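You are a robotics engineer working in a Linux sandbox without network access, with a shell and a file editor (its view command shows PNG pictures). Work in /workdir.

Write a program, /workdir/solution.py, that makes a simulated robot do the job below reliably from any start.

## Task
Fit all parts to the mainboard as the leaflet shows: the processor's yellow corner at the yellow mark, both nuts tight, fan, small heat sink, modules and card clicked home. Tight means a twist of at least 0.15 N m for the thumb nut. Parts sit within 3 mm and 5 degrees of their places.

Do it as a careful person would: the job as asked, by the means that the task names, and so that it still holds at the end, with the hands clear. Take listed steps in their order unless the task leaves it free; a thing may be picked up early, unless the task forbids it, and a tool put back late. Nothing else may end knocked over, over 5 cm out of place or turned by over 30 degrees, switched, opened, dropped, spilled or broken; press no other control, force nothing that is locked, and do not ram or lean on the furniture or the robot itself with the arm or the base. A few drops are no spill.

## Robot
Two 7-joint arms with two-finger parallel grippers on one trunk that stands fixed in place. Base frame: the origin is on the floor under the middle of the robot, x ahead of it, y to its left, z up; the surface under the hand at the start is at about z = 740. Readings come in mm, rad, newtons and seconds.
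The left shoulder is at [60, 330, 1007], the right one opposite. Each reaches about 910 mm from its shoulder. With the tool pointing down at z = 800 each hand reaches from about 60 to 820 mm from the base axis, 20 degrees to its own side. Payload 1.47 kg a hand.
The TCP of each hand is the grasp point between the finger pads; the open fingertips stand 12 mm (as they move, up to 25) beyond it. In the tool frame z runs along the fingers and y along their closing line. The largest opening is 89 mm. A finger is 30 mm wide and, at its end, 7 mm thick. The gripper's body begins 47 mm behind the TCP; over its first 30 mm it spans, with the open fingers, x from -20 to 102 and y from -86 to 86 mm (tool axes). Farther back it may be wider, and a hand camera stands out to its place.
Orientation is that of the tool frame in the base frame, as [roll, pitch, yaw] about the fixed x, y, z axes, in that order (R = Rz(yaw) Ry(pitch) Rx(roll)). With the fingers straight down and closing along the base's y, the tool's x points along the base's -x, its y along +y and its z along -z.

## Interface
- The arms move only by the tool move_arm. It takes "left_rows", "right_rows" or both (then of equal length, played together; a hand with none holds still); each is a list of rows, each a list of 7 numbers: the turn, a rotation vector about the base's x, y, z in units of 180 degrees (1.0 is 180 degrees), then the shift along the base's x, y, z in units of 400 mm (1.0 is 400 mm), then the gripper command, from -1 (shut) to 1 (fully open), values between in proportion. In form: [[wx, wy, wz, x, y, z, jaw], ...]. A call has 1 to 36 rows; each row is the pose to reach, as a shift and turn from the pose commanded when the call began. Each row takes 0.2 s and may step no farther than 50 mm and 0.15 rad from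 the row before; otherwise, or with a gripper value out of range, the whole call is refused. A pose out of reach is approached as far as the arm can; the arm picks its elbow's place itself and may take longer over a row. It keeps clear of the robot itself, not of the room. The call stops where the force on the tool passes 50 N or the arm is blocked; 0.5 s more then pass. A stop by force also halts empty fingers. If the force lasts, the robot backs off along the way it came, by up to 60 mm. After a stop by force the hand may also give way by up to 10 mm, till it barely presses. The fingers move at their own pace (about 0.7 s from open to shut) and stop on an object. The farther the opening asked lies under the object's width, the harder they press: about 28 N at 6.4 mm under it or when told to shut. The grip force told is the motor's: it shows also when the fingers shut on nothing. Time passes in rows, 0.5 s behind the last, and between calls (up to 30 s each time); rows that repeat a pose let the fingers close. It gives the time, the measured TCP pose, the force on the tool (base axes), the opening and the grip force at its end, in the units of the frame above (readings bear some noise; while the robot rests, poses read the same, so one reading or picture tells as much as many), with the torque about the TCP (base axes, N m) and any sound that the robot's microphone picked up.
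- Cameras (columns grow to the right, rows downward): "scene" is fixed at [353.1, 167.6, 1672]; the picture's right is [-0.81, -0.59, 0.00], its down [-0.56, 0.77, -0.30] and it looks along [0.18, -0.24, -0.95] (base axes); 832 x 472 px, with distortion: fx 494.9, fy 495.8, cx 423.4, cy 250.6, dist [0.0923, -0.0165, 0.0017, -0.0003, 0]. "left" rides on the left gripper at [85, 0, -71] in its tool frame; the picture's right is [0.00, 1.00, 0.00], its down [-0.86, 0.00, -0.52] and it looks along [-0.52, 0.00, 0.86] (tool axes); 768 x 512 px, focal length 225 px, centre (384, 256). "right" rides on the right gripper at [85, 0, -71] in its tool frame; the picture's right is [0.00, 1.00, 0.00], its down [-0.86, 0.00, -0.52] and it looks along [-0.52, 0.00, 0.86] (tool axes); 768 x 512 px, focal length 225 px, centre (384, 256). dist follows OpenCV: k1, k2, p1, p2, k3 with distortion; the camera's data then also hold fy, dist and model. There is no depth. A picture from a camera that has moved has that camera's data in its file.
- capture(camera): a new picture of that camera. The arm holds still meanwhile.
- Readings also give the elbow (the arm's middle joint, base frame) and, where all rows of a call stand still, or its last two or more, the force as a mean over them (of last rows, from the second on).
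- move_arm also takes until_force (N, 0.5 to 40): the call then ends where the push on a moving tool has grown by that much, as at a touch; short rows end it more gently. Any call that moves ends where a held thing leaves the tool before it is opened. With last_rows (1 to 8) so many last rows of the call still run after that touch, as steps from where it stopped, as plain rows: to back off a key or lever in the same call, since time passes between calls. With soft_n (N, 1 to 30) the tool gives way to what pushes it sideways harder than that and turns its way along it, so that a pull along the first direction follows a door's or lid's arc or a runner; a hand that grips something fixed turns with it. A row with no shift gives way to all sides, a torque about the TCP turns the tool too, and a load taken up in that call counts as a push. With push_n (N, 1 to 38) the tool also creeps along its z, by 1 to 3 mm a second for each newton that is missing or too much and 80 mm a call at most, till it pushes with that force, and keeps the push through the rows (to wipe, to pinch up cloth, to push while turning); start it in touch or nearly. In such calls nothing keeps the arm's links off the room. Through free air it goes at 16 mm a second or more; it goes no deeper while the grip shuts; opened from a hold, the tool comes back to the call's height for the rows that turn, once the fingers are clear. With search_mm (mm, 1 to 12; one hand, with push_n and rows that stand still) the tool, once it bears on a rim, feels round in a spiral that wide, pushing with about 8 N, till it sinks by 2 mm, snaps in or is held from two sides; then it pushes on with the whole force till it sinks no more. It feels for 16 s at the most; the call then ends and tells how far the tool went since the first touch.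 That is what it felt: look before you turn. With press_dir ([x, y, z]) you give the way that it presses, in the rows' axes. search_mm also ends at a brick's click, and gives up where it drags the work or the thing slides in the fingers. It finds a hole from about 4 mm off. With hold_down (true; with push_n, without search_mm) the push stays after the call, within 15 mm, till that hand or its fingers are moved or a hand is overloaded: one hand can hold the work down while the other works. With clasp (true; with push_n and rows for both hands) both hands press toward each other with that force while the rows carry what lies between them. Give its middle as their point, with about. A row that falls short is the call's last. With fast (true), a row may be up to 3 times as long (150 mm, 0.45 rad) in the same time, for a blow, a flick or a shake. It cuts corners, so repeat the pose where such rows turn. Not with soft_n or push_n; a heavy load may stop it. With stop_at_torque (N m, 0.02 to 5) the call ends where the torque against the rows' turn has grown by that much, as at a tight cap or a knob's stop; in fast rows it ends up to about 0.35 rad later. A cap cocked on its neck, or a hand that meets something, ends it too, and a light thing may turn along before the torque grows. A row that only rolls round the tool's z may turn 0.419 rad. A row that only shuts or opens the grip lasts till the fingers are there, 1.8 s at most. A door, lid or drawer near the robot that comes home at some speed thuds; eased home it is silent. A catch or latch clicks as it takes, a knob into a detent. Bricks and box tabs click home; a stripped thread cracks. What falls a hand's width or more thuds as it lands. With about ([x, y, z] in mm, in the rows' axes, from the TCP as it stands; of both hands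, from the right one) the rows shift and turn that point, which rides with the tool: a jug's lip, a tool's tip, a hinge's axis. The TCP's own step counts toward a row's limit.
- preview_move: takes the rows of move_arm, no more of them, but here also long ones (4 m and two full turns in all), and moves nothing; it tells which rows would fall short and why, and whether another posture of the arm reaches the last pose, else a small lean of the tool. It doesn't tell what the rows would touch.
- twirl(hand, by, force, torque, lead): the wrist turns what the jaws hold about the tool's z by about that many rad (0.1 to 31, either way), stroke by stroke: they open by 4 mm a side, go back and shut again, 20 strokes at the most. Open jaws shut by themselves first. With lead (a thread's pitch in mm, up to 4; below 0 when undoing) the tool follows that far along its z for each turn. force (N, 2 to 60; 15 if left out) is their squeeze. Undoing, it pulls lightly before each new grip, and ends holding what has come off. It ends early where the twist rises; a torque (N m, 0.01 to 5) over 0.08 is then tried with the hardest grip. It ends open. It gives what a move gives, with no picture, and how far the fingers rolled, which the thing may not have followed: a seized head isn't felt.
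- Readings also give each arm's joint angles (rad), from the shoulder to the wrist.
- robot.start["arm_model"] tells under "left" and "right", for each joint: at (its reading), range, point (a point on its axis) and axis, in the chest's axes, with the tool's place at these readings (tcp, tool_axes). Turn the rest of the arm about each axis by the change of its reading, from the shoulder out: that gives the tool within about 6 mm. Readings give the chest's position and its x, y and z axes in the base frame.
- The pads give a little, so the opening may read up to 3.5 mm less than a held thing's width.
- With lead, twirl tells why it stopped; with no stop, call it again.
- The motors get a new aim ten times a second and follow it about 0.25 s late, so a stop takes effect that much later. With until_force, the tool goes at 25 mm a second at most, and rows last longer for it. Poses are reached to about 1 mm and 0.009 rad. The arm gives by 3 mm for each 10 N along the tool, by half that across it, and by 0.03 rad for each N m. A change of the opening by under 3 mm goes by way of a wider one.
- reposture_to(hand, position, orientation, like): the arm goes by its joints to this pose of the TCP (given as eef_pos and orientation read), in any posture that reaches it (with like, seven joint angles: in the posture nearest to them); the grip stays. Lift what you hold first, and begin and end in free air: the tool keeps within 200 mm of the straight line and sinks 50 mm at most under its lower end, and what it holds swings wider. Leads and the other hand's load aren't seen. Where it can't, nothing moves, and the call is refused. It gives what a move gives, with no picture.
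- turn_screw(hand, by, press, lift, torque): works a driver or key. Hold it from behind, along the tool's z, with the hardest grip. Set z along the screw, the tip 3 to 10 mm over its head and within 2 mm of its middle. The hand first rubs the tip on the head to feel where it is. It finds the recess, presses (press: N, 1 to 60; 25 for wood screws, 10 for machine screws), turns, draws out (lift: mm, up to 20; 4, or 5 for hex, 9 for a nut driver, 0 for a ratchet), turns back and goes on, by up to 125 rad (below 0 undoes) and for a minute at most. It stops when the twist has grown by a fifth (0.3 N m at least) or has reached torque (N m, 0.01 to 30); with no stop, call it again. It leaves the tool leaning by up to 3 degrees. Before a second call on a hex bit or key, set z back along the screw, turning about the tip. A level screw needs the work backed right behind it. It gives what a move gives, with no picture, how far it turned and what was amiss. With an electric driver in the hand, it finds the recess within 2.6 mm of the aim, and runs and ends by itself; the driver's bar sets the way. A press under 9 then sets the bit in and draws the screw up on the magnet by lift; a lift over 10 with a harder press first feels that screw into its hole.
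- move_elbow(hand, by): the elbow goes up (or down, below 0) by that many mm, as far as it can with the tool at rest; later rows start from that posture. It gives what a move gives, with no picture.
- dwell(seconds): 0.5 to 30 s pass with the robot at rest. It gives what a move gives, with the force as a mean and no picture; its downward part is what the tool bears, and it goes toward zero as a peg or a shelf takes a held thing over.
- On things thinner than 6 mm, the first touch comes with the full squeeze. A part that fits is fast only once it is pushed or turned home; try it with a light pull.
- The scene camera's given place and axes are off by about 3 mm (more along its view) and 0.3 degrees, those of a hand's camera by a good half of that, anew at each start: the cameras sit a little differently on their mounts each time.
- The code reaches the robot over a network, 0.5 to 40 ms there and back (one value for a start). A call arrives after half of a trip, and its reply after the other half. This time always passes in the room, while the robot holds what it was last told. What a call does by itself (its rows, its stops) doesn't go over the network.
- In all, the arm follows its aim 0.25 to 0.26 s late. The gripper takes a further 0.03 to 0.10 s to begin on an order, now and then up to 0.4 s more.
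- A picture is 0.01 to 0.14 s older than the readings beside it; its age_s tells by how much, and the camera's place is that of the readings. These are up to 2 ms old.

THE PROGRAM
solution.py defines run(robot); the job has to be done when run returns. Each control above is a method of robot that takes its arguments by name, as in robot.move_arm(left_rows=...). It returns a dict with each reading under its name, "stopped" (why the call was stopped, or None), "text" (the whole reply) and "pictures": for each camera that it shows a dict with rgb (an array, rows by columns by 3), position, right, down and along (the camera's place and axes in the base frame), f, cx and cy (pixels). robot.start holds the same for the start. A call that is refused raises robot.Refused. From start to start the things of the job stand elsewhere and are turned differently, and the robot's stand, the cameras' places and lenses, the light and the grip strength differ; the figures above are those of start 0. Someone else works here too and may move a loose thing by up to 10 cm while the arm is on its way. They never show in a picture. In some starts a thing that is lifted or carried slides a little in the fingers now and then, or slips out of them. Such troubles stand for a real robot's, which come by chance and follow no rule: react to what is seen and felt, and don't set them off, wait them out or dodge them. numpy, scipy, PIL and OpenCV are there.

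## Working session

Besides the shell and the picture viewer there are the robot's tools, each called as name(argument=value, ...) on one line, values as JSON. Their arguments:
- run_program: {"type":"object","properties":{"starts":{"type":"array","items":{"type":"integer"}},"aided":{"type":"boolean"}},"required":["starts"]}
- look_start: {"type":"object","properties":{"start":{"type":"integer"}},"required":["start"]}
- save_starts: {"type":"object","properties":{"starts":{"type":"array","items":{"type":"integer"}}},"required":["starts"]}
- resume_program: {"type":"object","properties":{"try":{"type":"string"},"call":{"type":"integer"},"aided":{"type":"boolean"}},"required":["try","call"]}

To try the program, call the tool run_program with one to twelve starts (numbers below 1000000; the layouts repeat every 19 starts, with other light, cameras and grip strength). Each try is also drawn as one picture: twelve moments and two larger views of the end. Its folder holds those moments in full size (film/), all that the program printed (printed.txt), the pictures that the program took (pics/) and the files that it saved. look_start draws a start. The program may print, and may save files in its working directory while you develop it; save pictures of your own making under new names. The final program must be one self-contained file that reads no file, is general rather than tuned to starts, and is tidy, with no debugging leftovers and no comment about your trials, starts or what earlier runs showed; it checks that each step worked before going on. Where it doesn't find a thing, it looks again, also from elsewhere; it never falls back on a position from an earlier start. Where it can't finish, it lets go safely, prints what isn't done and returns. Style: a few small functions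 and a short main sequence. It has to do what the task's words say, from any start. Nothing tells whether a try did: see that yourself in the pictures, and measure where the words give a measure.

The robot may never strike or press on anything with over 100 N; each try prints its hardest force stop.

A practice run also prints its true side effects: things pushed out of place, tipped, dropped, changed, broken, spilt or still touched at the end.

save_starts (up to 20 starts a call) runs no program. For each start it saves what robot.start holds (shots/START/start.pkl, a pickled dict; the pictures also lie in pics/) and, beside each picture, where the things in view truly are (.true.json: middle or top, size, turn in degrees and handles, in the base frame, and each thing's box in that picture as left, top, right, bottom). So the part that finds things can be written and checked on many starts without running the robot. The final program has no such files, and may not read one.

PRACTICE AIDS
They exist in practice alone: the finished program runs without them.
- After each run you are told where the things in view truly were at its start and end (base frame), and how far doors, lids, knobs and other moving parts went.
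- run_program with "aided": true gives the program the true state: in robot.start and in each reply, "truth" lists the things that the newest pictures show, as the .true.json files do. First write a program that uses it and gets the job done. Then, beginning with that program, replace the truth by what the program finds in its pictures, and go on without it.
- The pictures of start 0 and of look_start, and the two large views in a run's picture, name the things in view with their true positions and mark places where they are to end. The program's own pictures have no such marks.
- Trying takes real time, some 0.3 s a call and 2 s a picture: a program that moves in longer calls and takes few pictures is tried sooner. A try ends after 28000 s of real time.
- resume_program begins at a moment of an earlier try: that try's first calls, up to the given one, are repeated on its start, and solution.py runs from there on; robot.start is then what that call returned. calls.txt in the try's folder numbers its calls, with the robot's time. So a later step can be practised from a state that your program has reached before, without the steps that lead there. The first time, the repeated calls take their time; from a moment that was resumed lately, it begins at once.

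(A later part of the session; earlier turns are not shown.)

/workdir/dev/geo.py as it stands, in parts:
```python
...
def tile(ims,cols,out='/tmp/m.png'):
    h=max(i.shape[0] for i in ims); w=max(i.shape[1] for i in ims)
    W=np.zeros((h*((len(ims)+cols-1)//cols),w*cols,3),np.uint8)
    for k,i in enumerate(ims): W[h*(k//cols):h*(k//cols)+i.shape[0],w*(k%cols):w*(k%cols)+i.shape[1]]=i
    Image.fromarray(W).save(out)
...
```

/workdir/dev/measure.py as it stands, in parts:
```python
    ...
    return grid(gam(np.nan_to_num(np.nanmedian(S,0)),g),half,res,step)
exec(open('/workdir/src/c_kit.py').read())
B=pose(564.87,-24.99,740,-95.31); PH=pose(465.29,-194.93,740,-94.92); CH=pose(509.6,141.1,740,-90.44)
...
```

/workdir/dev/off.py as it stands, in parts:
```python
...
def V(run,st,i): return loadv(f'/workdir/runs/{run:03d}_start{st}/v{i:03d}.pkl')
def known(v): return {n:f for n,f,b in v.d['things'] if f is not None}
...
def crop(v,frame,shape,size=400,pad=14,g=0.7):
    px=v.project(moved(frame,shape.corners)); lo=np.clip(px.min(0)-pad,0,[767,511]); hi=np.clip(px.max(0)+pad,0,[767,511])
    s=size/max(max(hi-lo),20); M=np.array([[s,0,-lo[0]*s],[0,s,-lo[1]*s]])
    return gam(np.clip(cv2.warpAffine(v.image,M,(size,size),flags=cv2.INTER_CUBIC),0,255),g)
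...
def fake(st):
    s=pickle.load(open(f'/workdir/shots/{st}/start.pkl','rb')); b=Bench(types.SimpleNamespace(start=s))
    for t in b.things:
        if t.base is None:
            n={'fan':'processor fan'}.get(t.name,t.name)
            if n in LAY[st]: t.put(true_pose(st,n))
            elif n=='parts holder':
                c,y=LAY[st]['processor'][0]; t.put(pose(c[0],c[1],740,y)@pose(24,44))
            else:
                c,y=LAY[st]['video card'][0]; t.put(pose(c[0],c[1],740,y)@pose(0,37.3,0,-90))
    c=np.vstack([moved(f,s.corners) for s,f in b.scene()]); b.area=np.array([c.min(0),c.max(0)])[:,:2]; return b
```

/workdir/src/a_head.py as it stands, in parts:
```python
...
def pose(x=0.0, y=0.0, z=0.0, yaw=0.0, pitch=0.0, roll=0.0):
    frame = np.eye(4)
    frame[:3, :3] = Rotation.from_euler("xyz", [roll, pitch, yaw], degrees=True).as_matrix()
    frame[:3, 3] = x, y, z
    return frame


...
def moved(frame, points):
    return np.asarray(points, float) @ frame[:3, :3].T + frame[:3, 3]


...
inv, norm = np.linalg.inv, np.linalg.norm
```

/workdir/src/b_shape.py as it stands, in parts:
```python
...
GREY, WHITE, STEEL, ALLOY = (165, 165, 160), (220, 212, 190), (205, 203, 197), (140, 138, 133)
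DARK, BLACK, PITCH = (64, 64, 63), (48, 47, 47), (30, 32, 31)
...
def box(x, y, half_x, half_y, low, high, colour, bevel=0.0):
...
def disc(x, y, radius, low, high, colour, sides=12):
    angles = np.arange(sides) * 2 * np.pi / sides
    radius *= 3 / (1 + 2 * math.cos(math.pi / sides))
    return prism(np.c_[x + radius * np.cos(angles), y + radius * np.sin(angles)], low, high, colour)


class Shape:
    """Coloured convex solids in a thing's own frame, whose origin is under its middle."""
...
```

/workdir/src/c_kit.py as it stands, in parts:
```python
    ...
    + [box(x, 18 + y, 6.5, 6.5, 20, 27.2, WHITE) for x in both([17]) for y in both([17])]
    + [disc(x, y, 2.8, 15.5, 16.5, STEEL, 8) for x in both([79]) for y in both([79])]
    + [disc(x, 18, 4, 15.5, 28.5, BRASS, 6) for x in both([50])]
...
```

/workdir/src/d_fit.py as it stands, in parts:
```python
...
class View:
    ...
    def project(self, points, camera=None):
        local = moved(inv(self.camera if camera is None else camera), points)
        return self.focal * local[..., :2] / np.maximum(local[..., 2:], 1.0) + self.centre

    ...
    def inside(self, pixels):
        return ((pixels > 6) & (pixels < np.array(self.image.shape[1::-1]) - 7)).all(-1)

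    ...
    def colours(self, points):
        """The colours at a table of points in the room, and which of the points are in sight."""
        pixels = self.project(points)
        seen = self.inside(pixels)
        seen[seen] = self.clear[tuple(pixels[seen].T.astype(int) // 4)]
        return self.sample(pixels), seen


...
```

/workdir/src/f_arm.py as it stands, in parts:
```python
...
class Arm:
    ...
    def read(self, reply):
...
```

```bash
cd /workdir; awk '/===== small/,0' runs/012_start4/log.txt | cut -c1-210 | head -64
```

```text
  ===== small heat sink
  plan small heat sink 11.0 [l 5.5 w26 tip [-0.3  0.   7.1] tilt 10 st 576 tw -47] [l 5.5 w26 tip [-0.3  0.   7.1] tilt 10 st 409 tw 43]
  #378 619s l pick n10  at [712.6 159.  818.3] e [-2.   1.8  2.4] [-0.2 -0.   0. ] f [-0.1  0.   0.1] w 36.8 q7 -0.39 tw -48 st 571  
  #380 look v035
  judge small heat sink [721.3 147.8 740. ] yaw 123.7 tilt [ 0. -0.] moved [ 0.3 -0.6 -0.   0.  -0.   1.5] edges 0.75 like 0.69
      truth-est [-0.3  0.2  0. ] yaw -57.0 tilt 0
  #381 621s l take n2  at [716.7 154.4 796.3] e [ 0.1 -0.4  0.1] [ 0.3 -0.2  0.1] f [ 0.1 -1.3 -0.3] w 36.8 q7 -0.35 tw -46 st 573  
  #383 624s l take n8 {'until_force': 5} at [721.6 150.4 769.6] e [ 2.6 -0.7 -2. ] [-0.2  0.1  0.1] f [-0.2 -0.   0. ] w 36.8 q7 -0.36 tw -46 st 579  
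  #384 625s l take n1  at [721.6 150.4 769.6] e [0. 0. 0.] [-0. -0.  0.] f [-0.2  0.3  0. ] w 25.9 q7 -0.36 tw -46 st 579  
  #385 627s l pick n5  at [720.2 150.7 790. ] e [-1.4  0.3  0.4] [-0. -0.  0.] f [ 0.1 -0.1 -0.4] w 25.9 q7 -0.36 tw -46 st 578  
  #386 630s l line_up n15  at [513.8  80.4 862.9] e [-0.4 -0.2  1. ] [ 0.2 -0.1  0.2] f [ 0.   0.4 -0.6] w 25.9 q7 1.15 tw 43 st 420  
  #388 look v036
  judge small heat sink [515.8  80.8 833.8] yaw -170.5 tilt [-0.2 -0.1] moved [ 0.  -0.   0.5 -0.   0.   0. ] edges 0.38 like 0.31
  judge small heat sink [515.8  80.8 833.8] yaw -170.5 tilt [-0.2 -0.1] moved [ 0.   0.   4.5 -0.   0.   0. ] edges 0.38 like 0.31
     held truth-est [-0.8  0.2 -0.3] yaw 9.0 tilt 0
  judge mainboard [541.8  18.5 740. ] yaw -80.3 tilt [-0. -0.] moved [-0.2 -0.1 -0.  -0.   0.  -0. ] edges 0.87 like 0.55
      truth-est [ 0.2 -0.5 -0.5] yaw -80.0 tilt 0
  #390 634s l line_up n3  at [512.5  81.8 802.1] e [-1.5  1.1 -0.8] [ 0.3 -0.1 -0.3] f [-0.1  0.1 -0.4] w 25.9 q7 1.28 tw 43 st 410  
  #392 look v037
  judge small heat sink [514.3  82.2 773.3] yaw -169.9 tilt [-0.2 -0.1] moved [ 0.  -0.   0.8  0.   0.  -0. ] edges 0.07 like 0.19
  judge small heat sink [514.3  82.2 768.5] yaw -169.9 tilt [-0.2 -0.1] moved [ 0.  0.  0. -0.  0.  0.] edges 0.00 like 0.18
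     held truth-est [-0.4 -0.2  0.5] yaw 10.0 tilt 0
  judge mainboard [542.4  18.3 740. ] yaw -80.3 tilt [-0.  0.] moved [ 0.2  0.6 -0.  -0.   0.   0.1] edges 0.77 like 0.60
      truth-est [-0.4 -0.3 -0.5] yaw -80.0 tilt 0
  #393 638s l insert n3 {'until_force': 4} at [512.1  79.  794.6] e [-0.1  0.4 -0.3] [ 0.3 -0.1 -0.3] f [-0.3 -0.4  0.1] w 25.9 q7 1.32 tw 44 st 410  
  #394 639s l insert n7 {'until_force': 3} at [512.7  77.4 791.8] e [ 0.5 -1.2  5.9] [ 0.3 -0.1 -0.3] f [0.2 0.7 0.2] w 25.9 q7 1.32 tw 44 st 412  stopped in row 4 (left hand): the force on the tool changed 
  EXP small heat sink off [ 2.6  1.4 -0. ] touch [ 2.4  2.6  4.9 -0.2 -0.1  0.3] False
  #395 656s l insert n2 {'push_n': 10, 'search_mm': 4, 'press_dir': [0, 0, -1]} at [513.5  80.2 789.4] e [ 0.8  2.8 -2.4] [-0.   0.6 -0.5] f [-0.6  0.7  7.7] w 25.9 q7 1.32 tw 44 st 409  
  EXP   search 17s [ 0.8  0.1  2.5 -0.1  0.5  0.8] [-0.6  0.7  7.7] False  || the left tool went since the first touch: [0.6, 3.2, -2.2]
  RESULT insert small heat sink [-0.8 -0.2  2.5] False
  #396 657s l unload n1  at [511.   79.4 789.6] e [-2.4 -0.9 -2.1] [ 0.  -0.2 -0.1] f [11.3  2.1  1.6] w 25.9 q7 1.33 tw 45 st 408  
  #397 658s l unload n1  at [511.   79.4 789.4] e [-0.9 -0.2 -0.7] [ 0.1 -0.1  0. ] f [10.8  2.5  0. ] w 25.9 q7 1.32 tw 45 st 408  
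  #398 658s l unload n1  at [511.   79.4 789.4] e [-1.4 -0.3 -0.4] [-0.1 -0.1  0.1] f [8.  2.9 2. ] w 25.9 q7 1.32 tw 44 st 408  
  #399 659s l unload n1  at [511.   79.4 789.3] e [-1.5 -0.4 -0.9] [-0.1 -0.   0.1] f [7.6 0.9 1.4] w 25.9 q7 1.32 tw 44 st 408  
  #400 660s l unload n1  at [511.1  79.4 789.3] e [-1.4 -0.3 -1. ] [-0.1 -0.3  0.2] f [ 7.8  1.2 -0.2] w 25.9 q7 1.32 tw 44 st 408  
  #402 662s l place n6  at [505.5  76.  813. ] e [-6.4 -3.6 -1.9] [ 0.  -0.6  0.3] f [-0.2 -0.  -0.3] w 25.9 q7 1.26 tw 44 st 409  
        joints [-0.28  0.46  0.86  2.14 -0.74  0.69  1.26] text 
  #403 664s l line_up n2  at [515.2  81.9 802. ] e [ 0.7  1.4 -0.9] [-0.2 -0.1  0.2] f [-0.3  0.   0.5] w 25.9 q7 1.26 tw 43 st 411  
  #405 look v038
  judge small heat sink [516.9  82.  773.2] yaw -170.5 tilt [ 0.2 -0.1] moved [ 0.  -0.   0.7  0.   0.  -0. ] edges 0.02 like 0.26
  judge small heat sink [516.9  82.  769.7] yaw -170.5 tilt [ 0.2 -0.1] moved [ 0.   0.   1.2 -0.   0.  -0. ] edges 0.06 like 0.25
     held truth-est [-0.9 -0.  -0.5] yaw 9.0 tilt 0
  judge mainboard [540.3  17.7 740. ] yaw -79.6 tilt [-0.  0.] moved [ 0.2 -2.1 -0.  -0.   0.   0.7] edges 0.80 like 0.59
      truth-est [-0.3  0.3 -0.5] yaw -79.0 tilt 0
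  #406 667s l insert n3 {'until_force': 4} at [511.1  80.5 795.1] e [-0.7  0.9  0.2] [-0.2 -0.2 -0.3] f [ 0.3  0.1 -0.4] w 25.9 q7 1.29 tw 44 st 408  
  #407 669s l insert n8 {'until_force': 3} at [512.   80.  789.3] e [0.2 0.4 3.4] [ 0.1 -0.2 -0.2] f [ 0.  -0.5  0.3] w 25.9 q7 1.30 tw 44 st 410  stopped in row 7 (left hand): the force on the tool changed 
  EXP small heat sink off [0. 0. 0.] touch [-0.2 -0.4  2.4 -0.  -0.2  0.2] False
  #408 677s l insert n2 {'push_n': 10, 'search_mm': 4, 'press_dir': [0, 0, -1]} at [510.4  79.5 789.7] e [-1.6 -0.5  0.4] [0.2 2.1 0.6] f [-1.2  0.4  7.9] w 25.9 q7 1.34 tw 45 st 403  stopped in row 2 (left han
  EXP   search 8s [ 0.4 -0.3  2.9 -0.3  1.9 -0.3] [-1.2  0.4  7.9] False stopped in row 2 (left hand): it sank and bears again, or is held from two sides; the commanded pose is now the measured one || the left 
  RESULT insert small heat sink [-0.4  0.2  2.9] False
  #409 678s l unload n1  at [510.2  79.5 791.7] e [-0.1 -0.  -0.4] [-0.1  0.   0. ] f [-0.2  0.2  0.4] w 25.9 q7 1.33 tw 45 st 402  
  #410 680s l place n6  at [510.5  79.7 817.3] e [0.2 0.2 0.4] [-0.1  0.   0. ] f [ 0.3 -0.4  0.1] w 25.9 q7 1.27 tw 45 st 404  
  #411 681s l line_up n2  at [510.5  78.9 802.9] e [-1.3 -0.7 -0. ] [-0.1  0.2 -0.1] f [ 0.1 -0.5  0. ] w 25.9 q7 1.27 tw 44 st 408  
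  #413 look v039
  judge small heat sink [512.4  79.3 776.2] yaw -169.5 tilt [0.1 0.1] moved [ 0.   0.   2.9 -0.   0.   0. ] edges 0.15 like 0.24
  judge small heat sink [512.4  79.3 768.4] yaw -169.5 tilt [0.1 0.1] moved [-0.   0.  -0.9  0.  -0.  -0. ] edges 0.03 like 0.24
     held truth-est [-0.4 -0.3 -0.3] yaw 10.0 tilt 0
  judge mainboard [540.5  17.7 740. ] yaw -79.6 tilt [-0.  0.] moved [ 0.1  0.1 -0.  -0.   0.   0. ] edges 0.79 like 0.57
      truth-est [-0.5  0.3 -0.5] yaw -79.0 tilt 0
  #414 684s l insert n3 {'until_force': 4} at [511.6  80.1 795.1] e [-0.3  0.6  0.2] [-0.1  0.1 -0.1] f [-0.6 -0.4 -0.2] w 25.9 q7 1.28 tw 44 st 408  
  #415 686s l insert n8 {'until_force': 3} at [512.1  79.4 790.6] e [ 0.2 -0.1  4.7] [-0.1  0.1 -0.1] f [0.2 1.1 1.1] w 25.9 q7 1.29 tw 44 st 409  stopped in row 6 (left hand): the force on the tool changed 
  EXP small heat sink off [0. 0. 0.] touch [-0.2  0.2  3.7  0.1  0.1  0.1] False
  #416 702s l insert n2 {'push_n': 10, 'search_mm': 4, 'press_dir': [0, 0, -1]} at [510.1  81.1 789.4] e [-2.   1.7 -1.2] [-1.  -1.1 -0.9] f [-1.1  0.1  7.5] w 25.9 q7 1.26 tw 44 st 406  
  EXP   search 17s [ 2.  -1.2  2.5  1.3 -1.   0.8] [-1.1  0.1  7.5] False  || the left tool went since the first touch: [-2.2, 1.8, -1.0]
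```

```bash
cd /workdir; awk '/===== small/,0' runs/010_start13/log.txt | cut -c1-210 | head -56
```

```text
  ===== small heat sink
  plan small heat sink 7.8 left (array([  23.,    0., -178.]), [(472, 65), (430, 29)])
  #304 505s l approach n26  at [599.2 142.5 818.5] e [-1.  -0.4  0.6] [-0.  -0.1  0.1] f [-0.5 -0.3  0. ] w 37.0 q7 1.66 tw 64 st 473  
  #306 look v035
  judge small heat sink [604.2 147.1 740. ] yaw 45.3 tilt [-0.  0.] moved [-0.6  0.1 -0.  -0.   0.  -0.1] edges 0.90 like 0.59
      truth-est [ 0.8 -0.1  0. ] yaw -134.0 tilt 0
  #307 507s l pick n2  at [598.  141.9 797.1] e [-1.7 -0.6 -0.8] [0. 0. 0.] f [-0.4  0.1 -0.2] w 37.0 q7 1.69 tw 65 st 471  
  #308 509s l pick n8 {'until_force': 5} at [601.2 143.5 772.4] e [ 1.5  1.  -0.5] [0. 0. 0.] f [-0.7  0.2 -0.2] w 37.0 q7 1.72 tw 64 st 472  
  #309 511s l pick n1  at [601.2 143.5 772.3] e [ 0.9  0.6 -0.4] [0. 0. 0.] f [-0.1 -0.1  0. ] w 26.2 q7 1.72 tw 64 st 472  
  #310 512s l pick n5  at [600.8 142.6 792.7] e [ 0.1 -0.5  0.2] [ 0.1 -0.1  0. ] f [ 0.5 -0.4 -0.1] w 26.2 q7 1.69 tw 64 st 473  
  #311 515s l line_up n12  at [532.8  30.7 865.7] e [-0.4  0.3  0.8] [-0.1  0.1 -0. ] f [-0.1 -0.3  0.3] w 26.2 q7 0.98 tw 29 st 438  
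  #313 look v036
  judge small heat sink [537.   30.2 832.4] yaw -3.3 tilt [-0.2  0.7] moved [-0.5 -0.  -1.1  0.   0.7  0. ] edges 0.53 like 0.36
  judge small heat sink [537.2  30.2 832.7] yaw -3.3 tilt [-0.2  0.4] moved [-1.3 -0.   3.1  0.   0.4  0. ] edges 0.51 like 0.36
     held truth-est [ 0.9 -0.3  1.6] yaw 177.0 tilt 0
  judge mainboard [548.9 -36.8 740. ] yaw -93.3 tilt [-0.  0.] moved [ 0.3 -0.2 -0.  -0.   0.  -0. ] edges 0.90 like 0.64
      truth-est [ 0.1 -0.2 -0.5] yaw -93.0 tilt 0
  #314 518s l line_up n3  at [532.1  29.5 807.7] e [-1.  -0.7  0.8] [-0.  -0.1  0. ] f [-0.3 -0.3 -1. ] w 26.2 q7 1.13 tw 29 st 429  
  #316 look v037
  judge small heat sink [536.8  29.5 774. ] yaw -3.3 tilt [ 0.1 -0.5] moved [ 0.2 -0.  -0.4 -0.  -0.7 -0. ] edges 0.38 like 0.32
  judge small heat sink [536.8  29.5 774. ] yaw -3.3 tilt [ 0.1 -0.6] moved [-0.9 -0.   3.5 -0.  -0.7 -0. ] edges 0.41 like 0.32
     held truth-est [ 0.4 -0.5  1.7] yaw 177.0 tilt 0
  judge mainboard [549.2 -36.9 740. ] yaw -93.3 tilt [-0.  0.] moved [-0.   0.3 -0.  -0.   0.  -0. ] edges 0.83 like 0.57
      truth-est [-0.2 -0.1 -0.5] yaw -93.0 tilt 0
  #317 521s l insert n3 {'until_force': 4} at [532.8  30.2 799.4] e [-0.7  0.   0.5] [ 0.  -0.1 -0.1] f [ 0.1 -0.8 -0.3] w 26.2 q7 1.14 tw 29 st 429  
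  #318 523s l insert n8 {'until_force': 3} at [535.2  30.4 794.1] e [1.7 0.2 4.2] [ 0.1 -0.1 -0.1] f [0.1 0.1 0.5] w 26.2 q7 1.15 tw 29 st 431  stopped in row 6 (left hand): the force on the tool changed 
        rel [1.6 0.4 3.1 0.1 0.1 0.2]
  #319 523s l press n1  at [534.9  30.  794. ] e [ 0.5 -0.3  1.1] [-0.   0.1 -0. ] f [0.2 1.2 1.9] w 26.2 q7 1.15 tw 29 st 431  
        rel [ 1.4 -0.   3.1  0.1  0.   0.2]
  #320 524s l press n1  at [534.1  30.1 793.8] e [ 0.2 -0.2  1.7] [-0.2  0.5 -0. ] f [0.8 0.1 3. ] w 26.2 q7 1.17 tw 29 st 428  
        rel [ 0.9 -0.1  2.9 -0.1 -0.4  0.1]
  #321 525s l press n1  at [534.1  30.1 793.8] e [ 0.5 -0.2  2.2] [-0.1  0.3  0. ] f [-1.3  0.3  4.8] w 26.2 q7 1.17 tw 29 st 428  
        rel [ 0.9 -0.1  2.9 -0.1 -0.4  0.1]
  #322 526s l press n1  at [534.   30.  793.7] e [ 0.7 -0.3  2.4] [-0.   0.4 -0.1] f [-0.1  0.3  6.5] w 26.2 q7 1.17 tw 29 st 428  
        rel [ 0.9 -0.2  2.8 -0.1 -0.6  0.2]
  #323 526s l press n1  at [533.9  30.  793.7] e [ 0.8 -0.3  2.7] [-0.1  0.4  0. ] f [ 0.6 -0.1  7.6] w 26.2 q7 1.18 tw 29 st 427  
        rel [ 0.9 -0.2  2.8 -0.1 -0.8  0.1]
  #324 527s l press n1  at [533.7  29.8 793.6] e [ 0.7 -0.5  2.7] [ 0.   0.4 -0.1] f [ 0.3  1.4 10.7] w 26.2 q7 1.18 tw 29 st 426  
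        rel [ 0.8 -0.4  2.7 -0.1 -1.   0.2]
  #325 528s l press n1  at [533.6  29.6 793.5] e [ 0.7 -0.8  2.7] [ 0.   0.4 -0. ] f [-0.3  2.1 13.3] w 26.2 q7 1.19 tw 29 st 426  
        rel [ 0.8 -0.6  2.6 -0.1 -1.1  0.2]
  #326 528s l press n1  at [533.2  29.5 793.6] e [ 0.4 -1.   2.9] [-0.   0.3  0.1] f [ 0.6  1.1 13.3] w 26.2 q7 1.19 tw 29 st 425  
        rel [ 0.5 -0.7  2.8 -0.1 -1.2  0.1]
  #327 529s l press n1  at [533.1  29.6 793.5] e [ 0.1 -0.3  1.1] [-0.1  0.1  0. ] f [ 0.7  1.3 14.8] w 26.2 q7 1.19 tw 29 st 425  
        rel [ 0.4 -0.7  2.7 -0.2 -1.3  0.1]
  #328 530s l press n1  at [533.1  29.6 793.5] e [ 0.2 -0.7  1.9] [-0.1  0.1  0.1] f [-1.   1.5 17.1] w 26.2 q7 1.19 tw 29 st 425  
        rel [ 0.4 -0.7  2.7 -0.2 -1.3  0. ]
  #329 531s l press n1  at [533.1  29.6 793.3] e [ 0.4 -0.9  2.1] [-0.1  0.2  0.1] f [-2.7  1.4 18.4] w 26.2 q7 1.19 tw 29 st 424  
        rel [ 0.5 -0.7  2.5 -0.2 -1.4 -0. ]
  #330 531s l press n1  at [533.1  29.8 793. ] e [ 0.6 -0.8  2.2] [-0.2  0.2  0.1] f [-1.5  0.2 20.2] w 26.2 q7 1.19 tw 29 st 424  
        rel [ 0.5 -0.6  2.2 -0.3 -1.5 -0.1]
  #331 532s l unload n1  at [531.4  30.8 790.3] e [-1.2  0.5 -6. ] [ 0.1 -0.6 -0.1] f [ 2.5 -1.   8.1] w 26.2 q7 1.18 tw 29 st 424  
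  #332 533s l unload n1  at [531.5  30.8 790.2] e [-0.1  0.1 -1. ] [ 0.  -0.2 -0. ] f [ 3.6 -0.7  7.4] w 26.2 q7 1.18 tw 29 st 425  
  #333 534s l unload n1  at [531.6  30.8 790.2] e [-0.2  0.1 -1.3] [ 0.1 -0.3 -0. ] f [ 1.4 -1.1  4.7] w 26.2 q7 1.18 tw 29 st 426  
  #334 535s l insert n6  at [531.6  30.8 790.2] e [-0.1  0.1 -0.8] [ 0.1 -0.2 -0. ] f [ 1.3 -1.3  5.8] w 26.2 q7 1.18 tw 29 st 426  
        rel [-1.7  0.5 -0.7 -0.1 -0.4  0.1]
```

```bash
cd /workdir; cat > /tmp/a1.py <<'EOF'
exec(open('/workdir/dev/off.py').read())
ims=[]
S=Shape([box(-66,-15,20,20,15,22,DARK)])
import os
for st,idx in ((4,range(9,30)),(2,range(5,30))):
    c=[]
    for i in idx:
        v=V(12,st,i); k=known(v)
        if 'mainboard' not in k: continue
        p=moved(k['mainboard'],(-66,-15,17)); d=norm(v.camera[:3,3]-p)
        if v.inside(v.project(p)) and v.colours(p[None,None])[1].all(): c.append((d,i))
    for d,i in sorted(c)[:3]:
        v=V(12,st,i); ims.append(crop(v,known(v)['mainboard'],S,400,5,0.55)); print(st,i,d)
tile(ims,3)
EOF
export OMP_NUM_THREADS=1; python3 /tmp/a1.py
```

```text
4 17 143.18577708427546
4 18 162.55113357612169
4 10 184.94750925679955
2 17 141.21651869453407
2 18 162.42436222978858
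2 13 184.97932561899225
```

View /tmp/m.png

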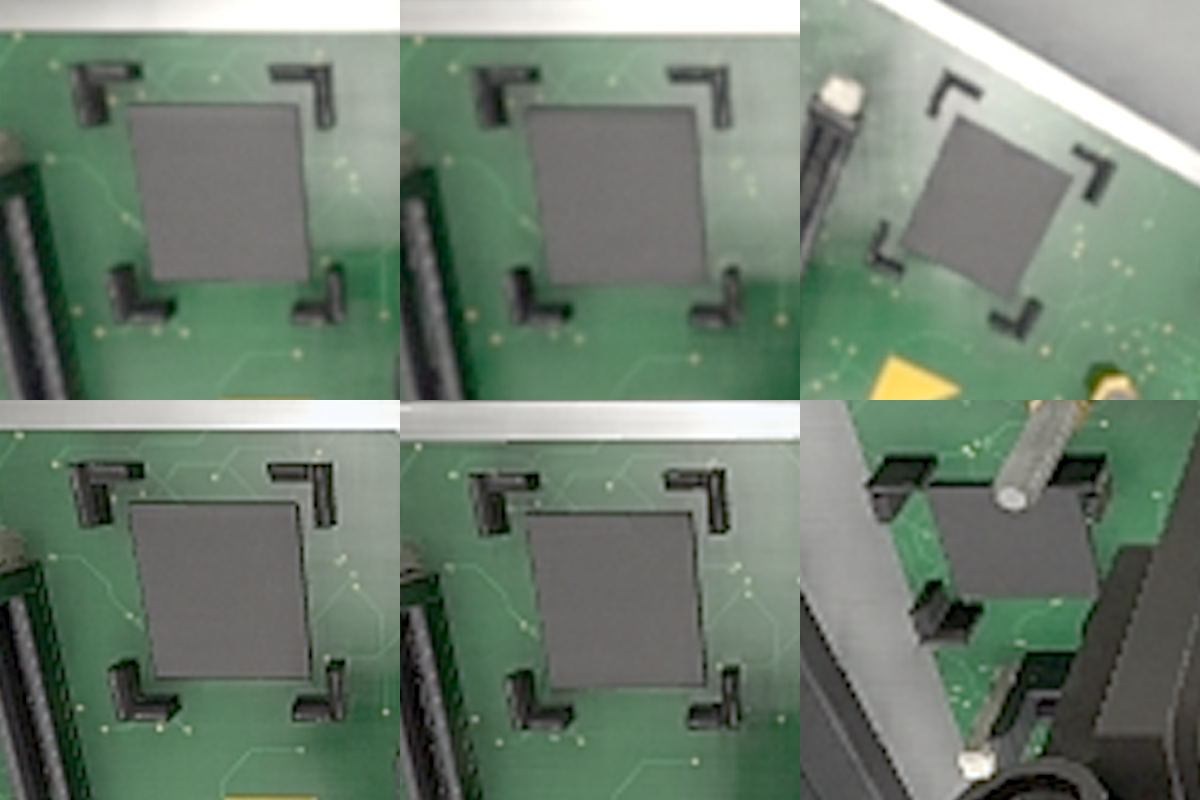

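```bash
cd /workdir; python3 - <<'EOF'
s=open('src/c_kit.py').read()
s=s.replace("""    + [disc(x, y, 2.8, 15.5, 16.5, STEEL, 8)""","""    + [box(-66 + a * x, -15 + b * y, 15.5 - x, 15.5 - y, 15.5, 21.8, PITCH)
       for a in both() for b in both() for x, y in ((14.5, 11.7), (11.7, 14.5))]
    + [disc(x, y, 2.8, 15.5, 16.5, STEEL, 8)""")
open('src/c_kit.py','w').write(s)
EOF
cat > dev/drops.py <<'EOF'
exec(open('/workdir/dev/off.py').read())
import json,re,os
DROPS=[]
for d in sorted(glob.glob('/workdir/runs/012_start*'),key=lambda d:int(d.split('start')[1])):
    st=int(d.split('start')[1])
    for l in open(d+'/log.txt'):
        if 'DROP' in l:
            r=json.loads(l.split('DROP')[1]); r['st']=st; DROPS.append(r)
EOF
cat > /tmp/a2.py <<'EOF'
exec(open('/workdir/dev/drops.py').read())
names=['processor','large','nut','fan','small','flash','cell','card','memory']
rows=[]
for n in names:
    ds=[(k,d) for k,d in enumerate(DROPS) if n in d['name']]
    print(n,' '.join(f"{k}:"+(f"t{d['truth']['tilt']}z{d['truth']['centre'][2]-740:.0f}" if d['truth'] else 'none') for k,d in ds))
    ims=[]
    for k,d in ds:
        if not d['truth']: continue
        v=V(12,d['st'],d['last']-1); r=max(d['truth']['size'])/2+8
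        im=crop(v,pose(*d['truth']['centre']),Shape([box(0,0,r,r,-5,5,DARK)]),180,3,0.6); cv2.putText(im,str(k),(2,14),0,0.5,(255,255,0),1); ims.append(im)
    for i in range(0,len(ims),8):
        row=ims[i:i+8]; rows.append(np.hstack(row+[np.zeros_like(row[0])]*(8-len(row))))
Image.fromarray(np.vstack(rows[:6]).astype(np.uint8)).save('/tmp/m.png'); Image.fromarray(np.vstack(rows[6:]).astype(np.uint8)).save('/tmp/m2.png')
EOF
export OMP_NUM_THREADS=1; python3 /tmp/a2.py; grep -h 'RESULT failed' runs/012_start*/log.txt
```

```text
processor 4:t16z10 12:t13z8 27:t0z21 37:t10z6 43:t172z6 58:t177z27 69:t0z21 75:t8z21
large 5:t0z15 14:t0z15 22:t0z15 44:t0z15 59:t0z15 61:t0z15 73:t0z15
nut 7:t90z10 10:t90z18 13:t170z18 19:t0z24 23:t22z32 24:t0z24 33:t77z9 36:t90z18 45:t0z16 48:t90z18 51:t90z10 56:t90z10 60:t77z9 63:t180z16 76:t90z18
fan 3:t19z15 15:t0z7 25:t0z7 31:t0z34 40:t0z25 64:t1z34 77:t17z33
small 2:t0z9 18:t0z9 29:t90z13 38:t0z9 52:t180z9 67:t159z13 74:t90z13
flash 9:t90z3 16:t0z19 26:t95z31 35:t108z17 41:t90z3 57:t103z8 68:t90z3 70:t0z19
cell 0:t90z22 21:t45z18 39:t90z2 47:t27z18 50:t74z30 62:t19z25 72:t90z2
card 6:t58z17 30:t63z20 46:t122z24 53:t118z16 79:t3z37
memory 1:t149z23 8:t117z29 11:t109z9 17:t90z3 20:t90z3 28:t109z19 32:t13z24 34:t82z15 42:t85z18 49:t56z17 54:t2z24 55:t4z24 65:t1z24 66:t91z13 71:t101z6 78:t90z26
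  RESULT failed video card not found: video card
  RESULT failed first thumb nut the fingers missed the first thumb nut
  RESULT failed clock cell the clock cell slipped out of the fingers
  RESULT failed video card not found: video card
  RESULT failed video card the fingers missed the video card
  RESULT failed large heat sink the fingers missed the large heat sink
  RESULT failed small heat sink not found: small heat sink
  RESULT failed fan the fingers missed the fan
```

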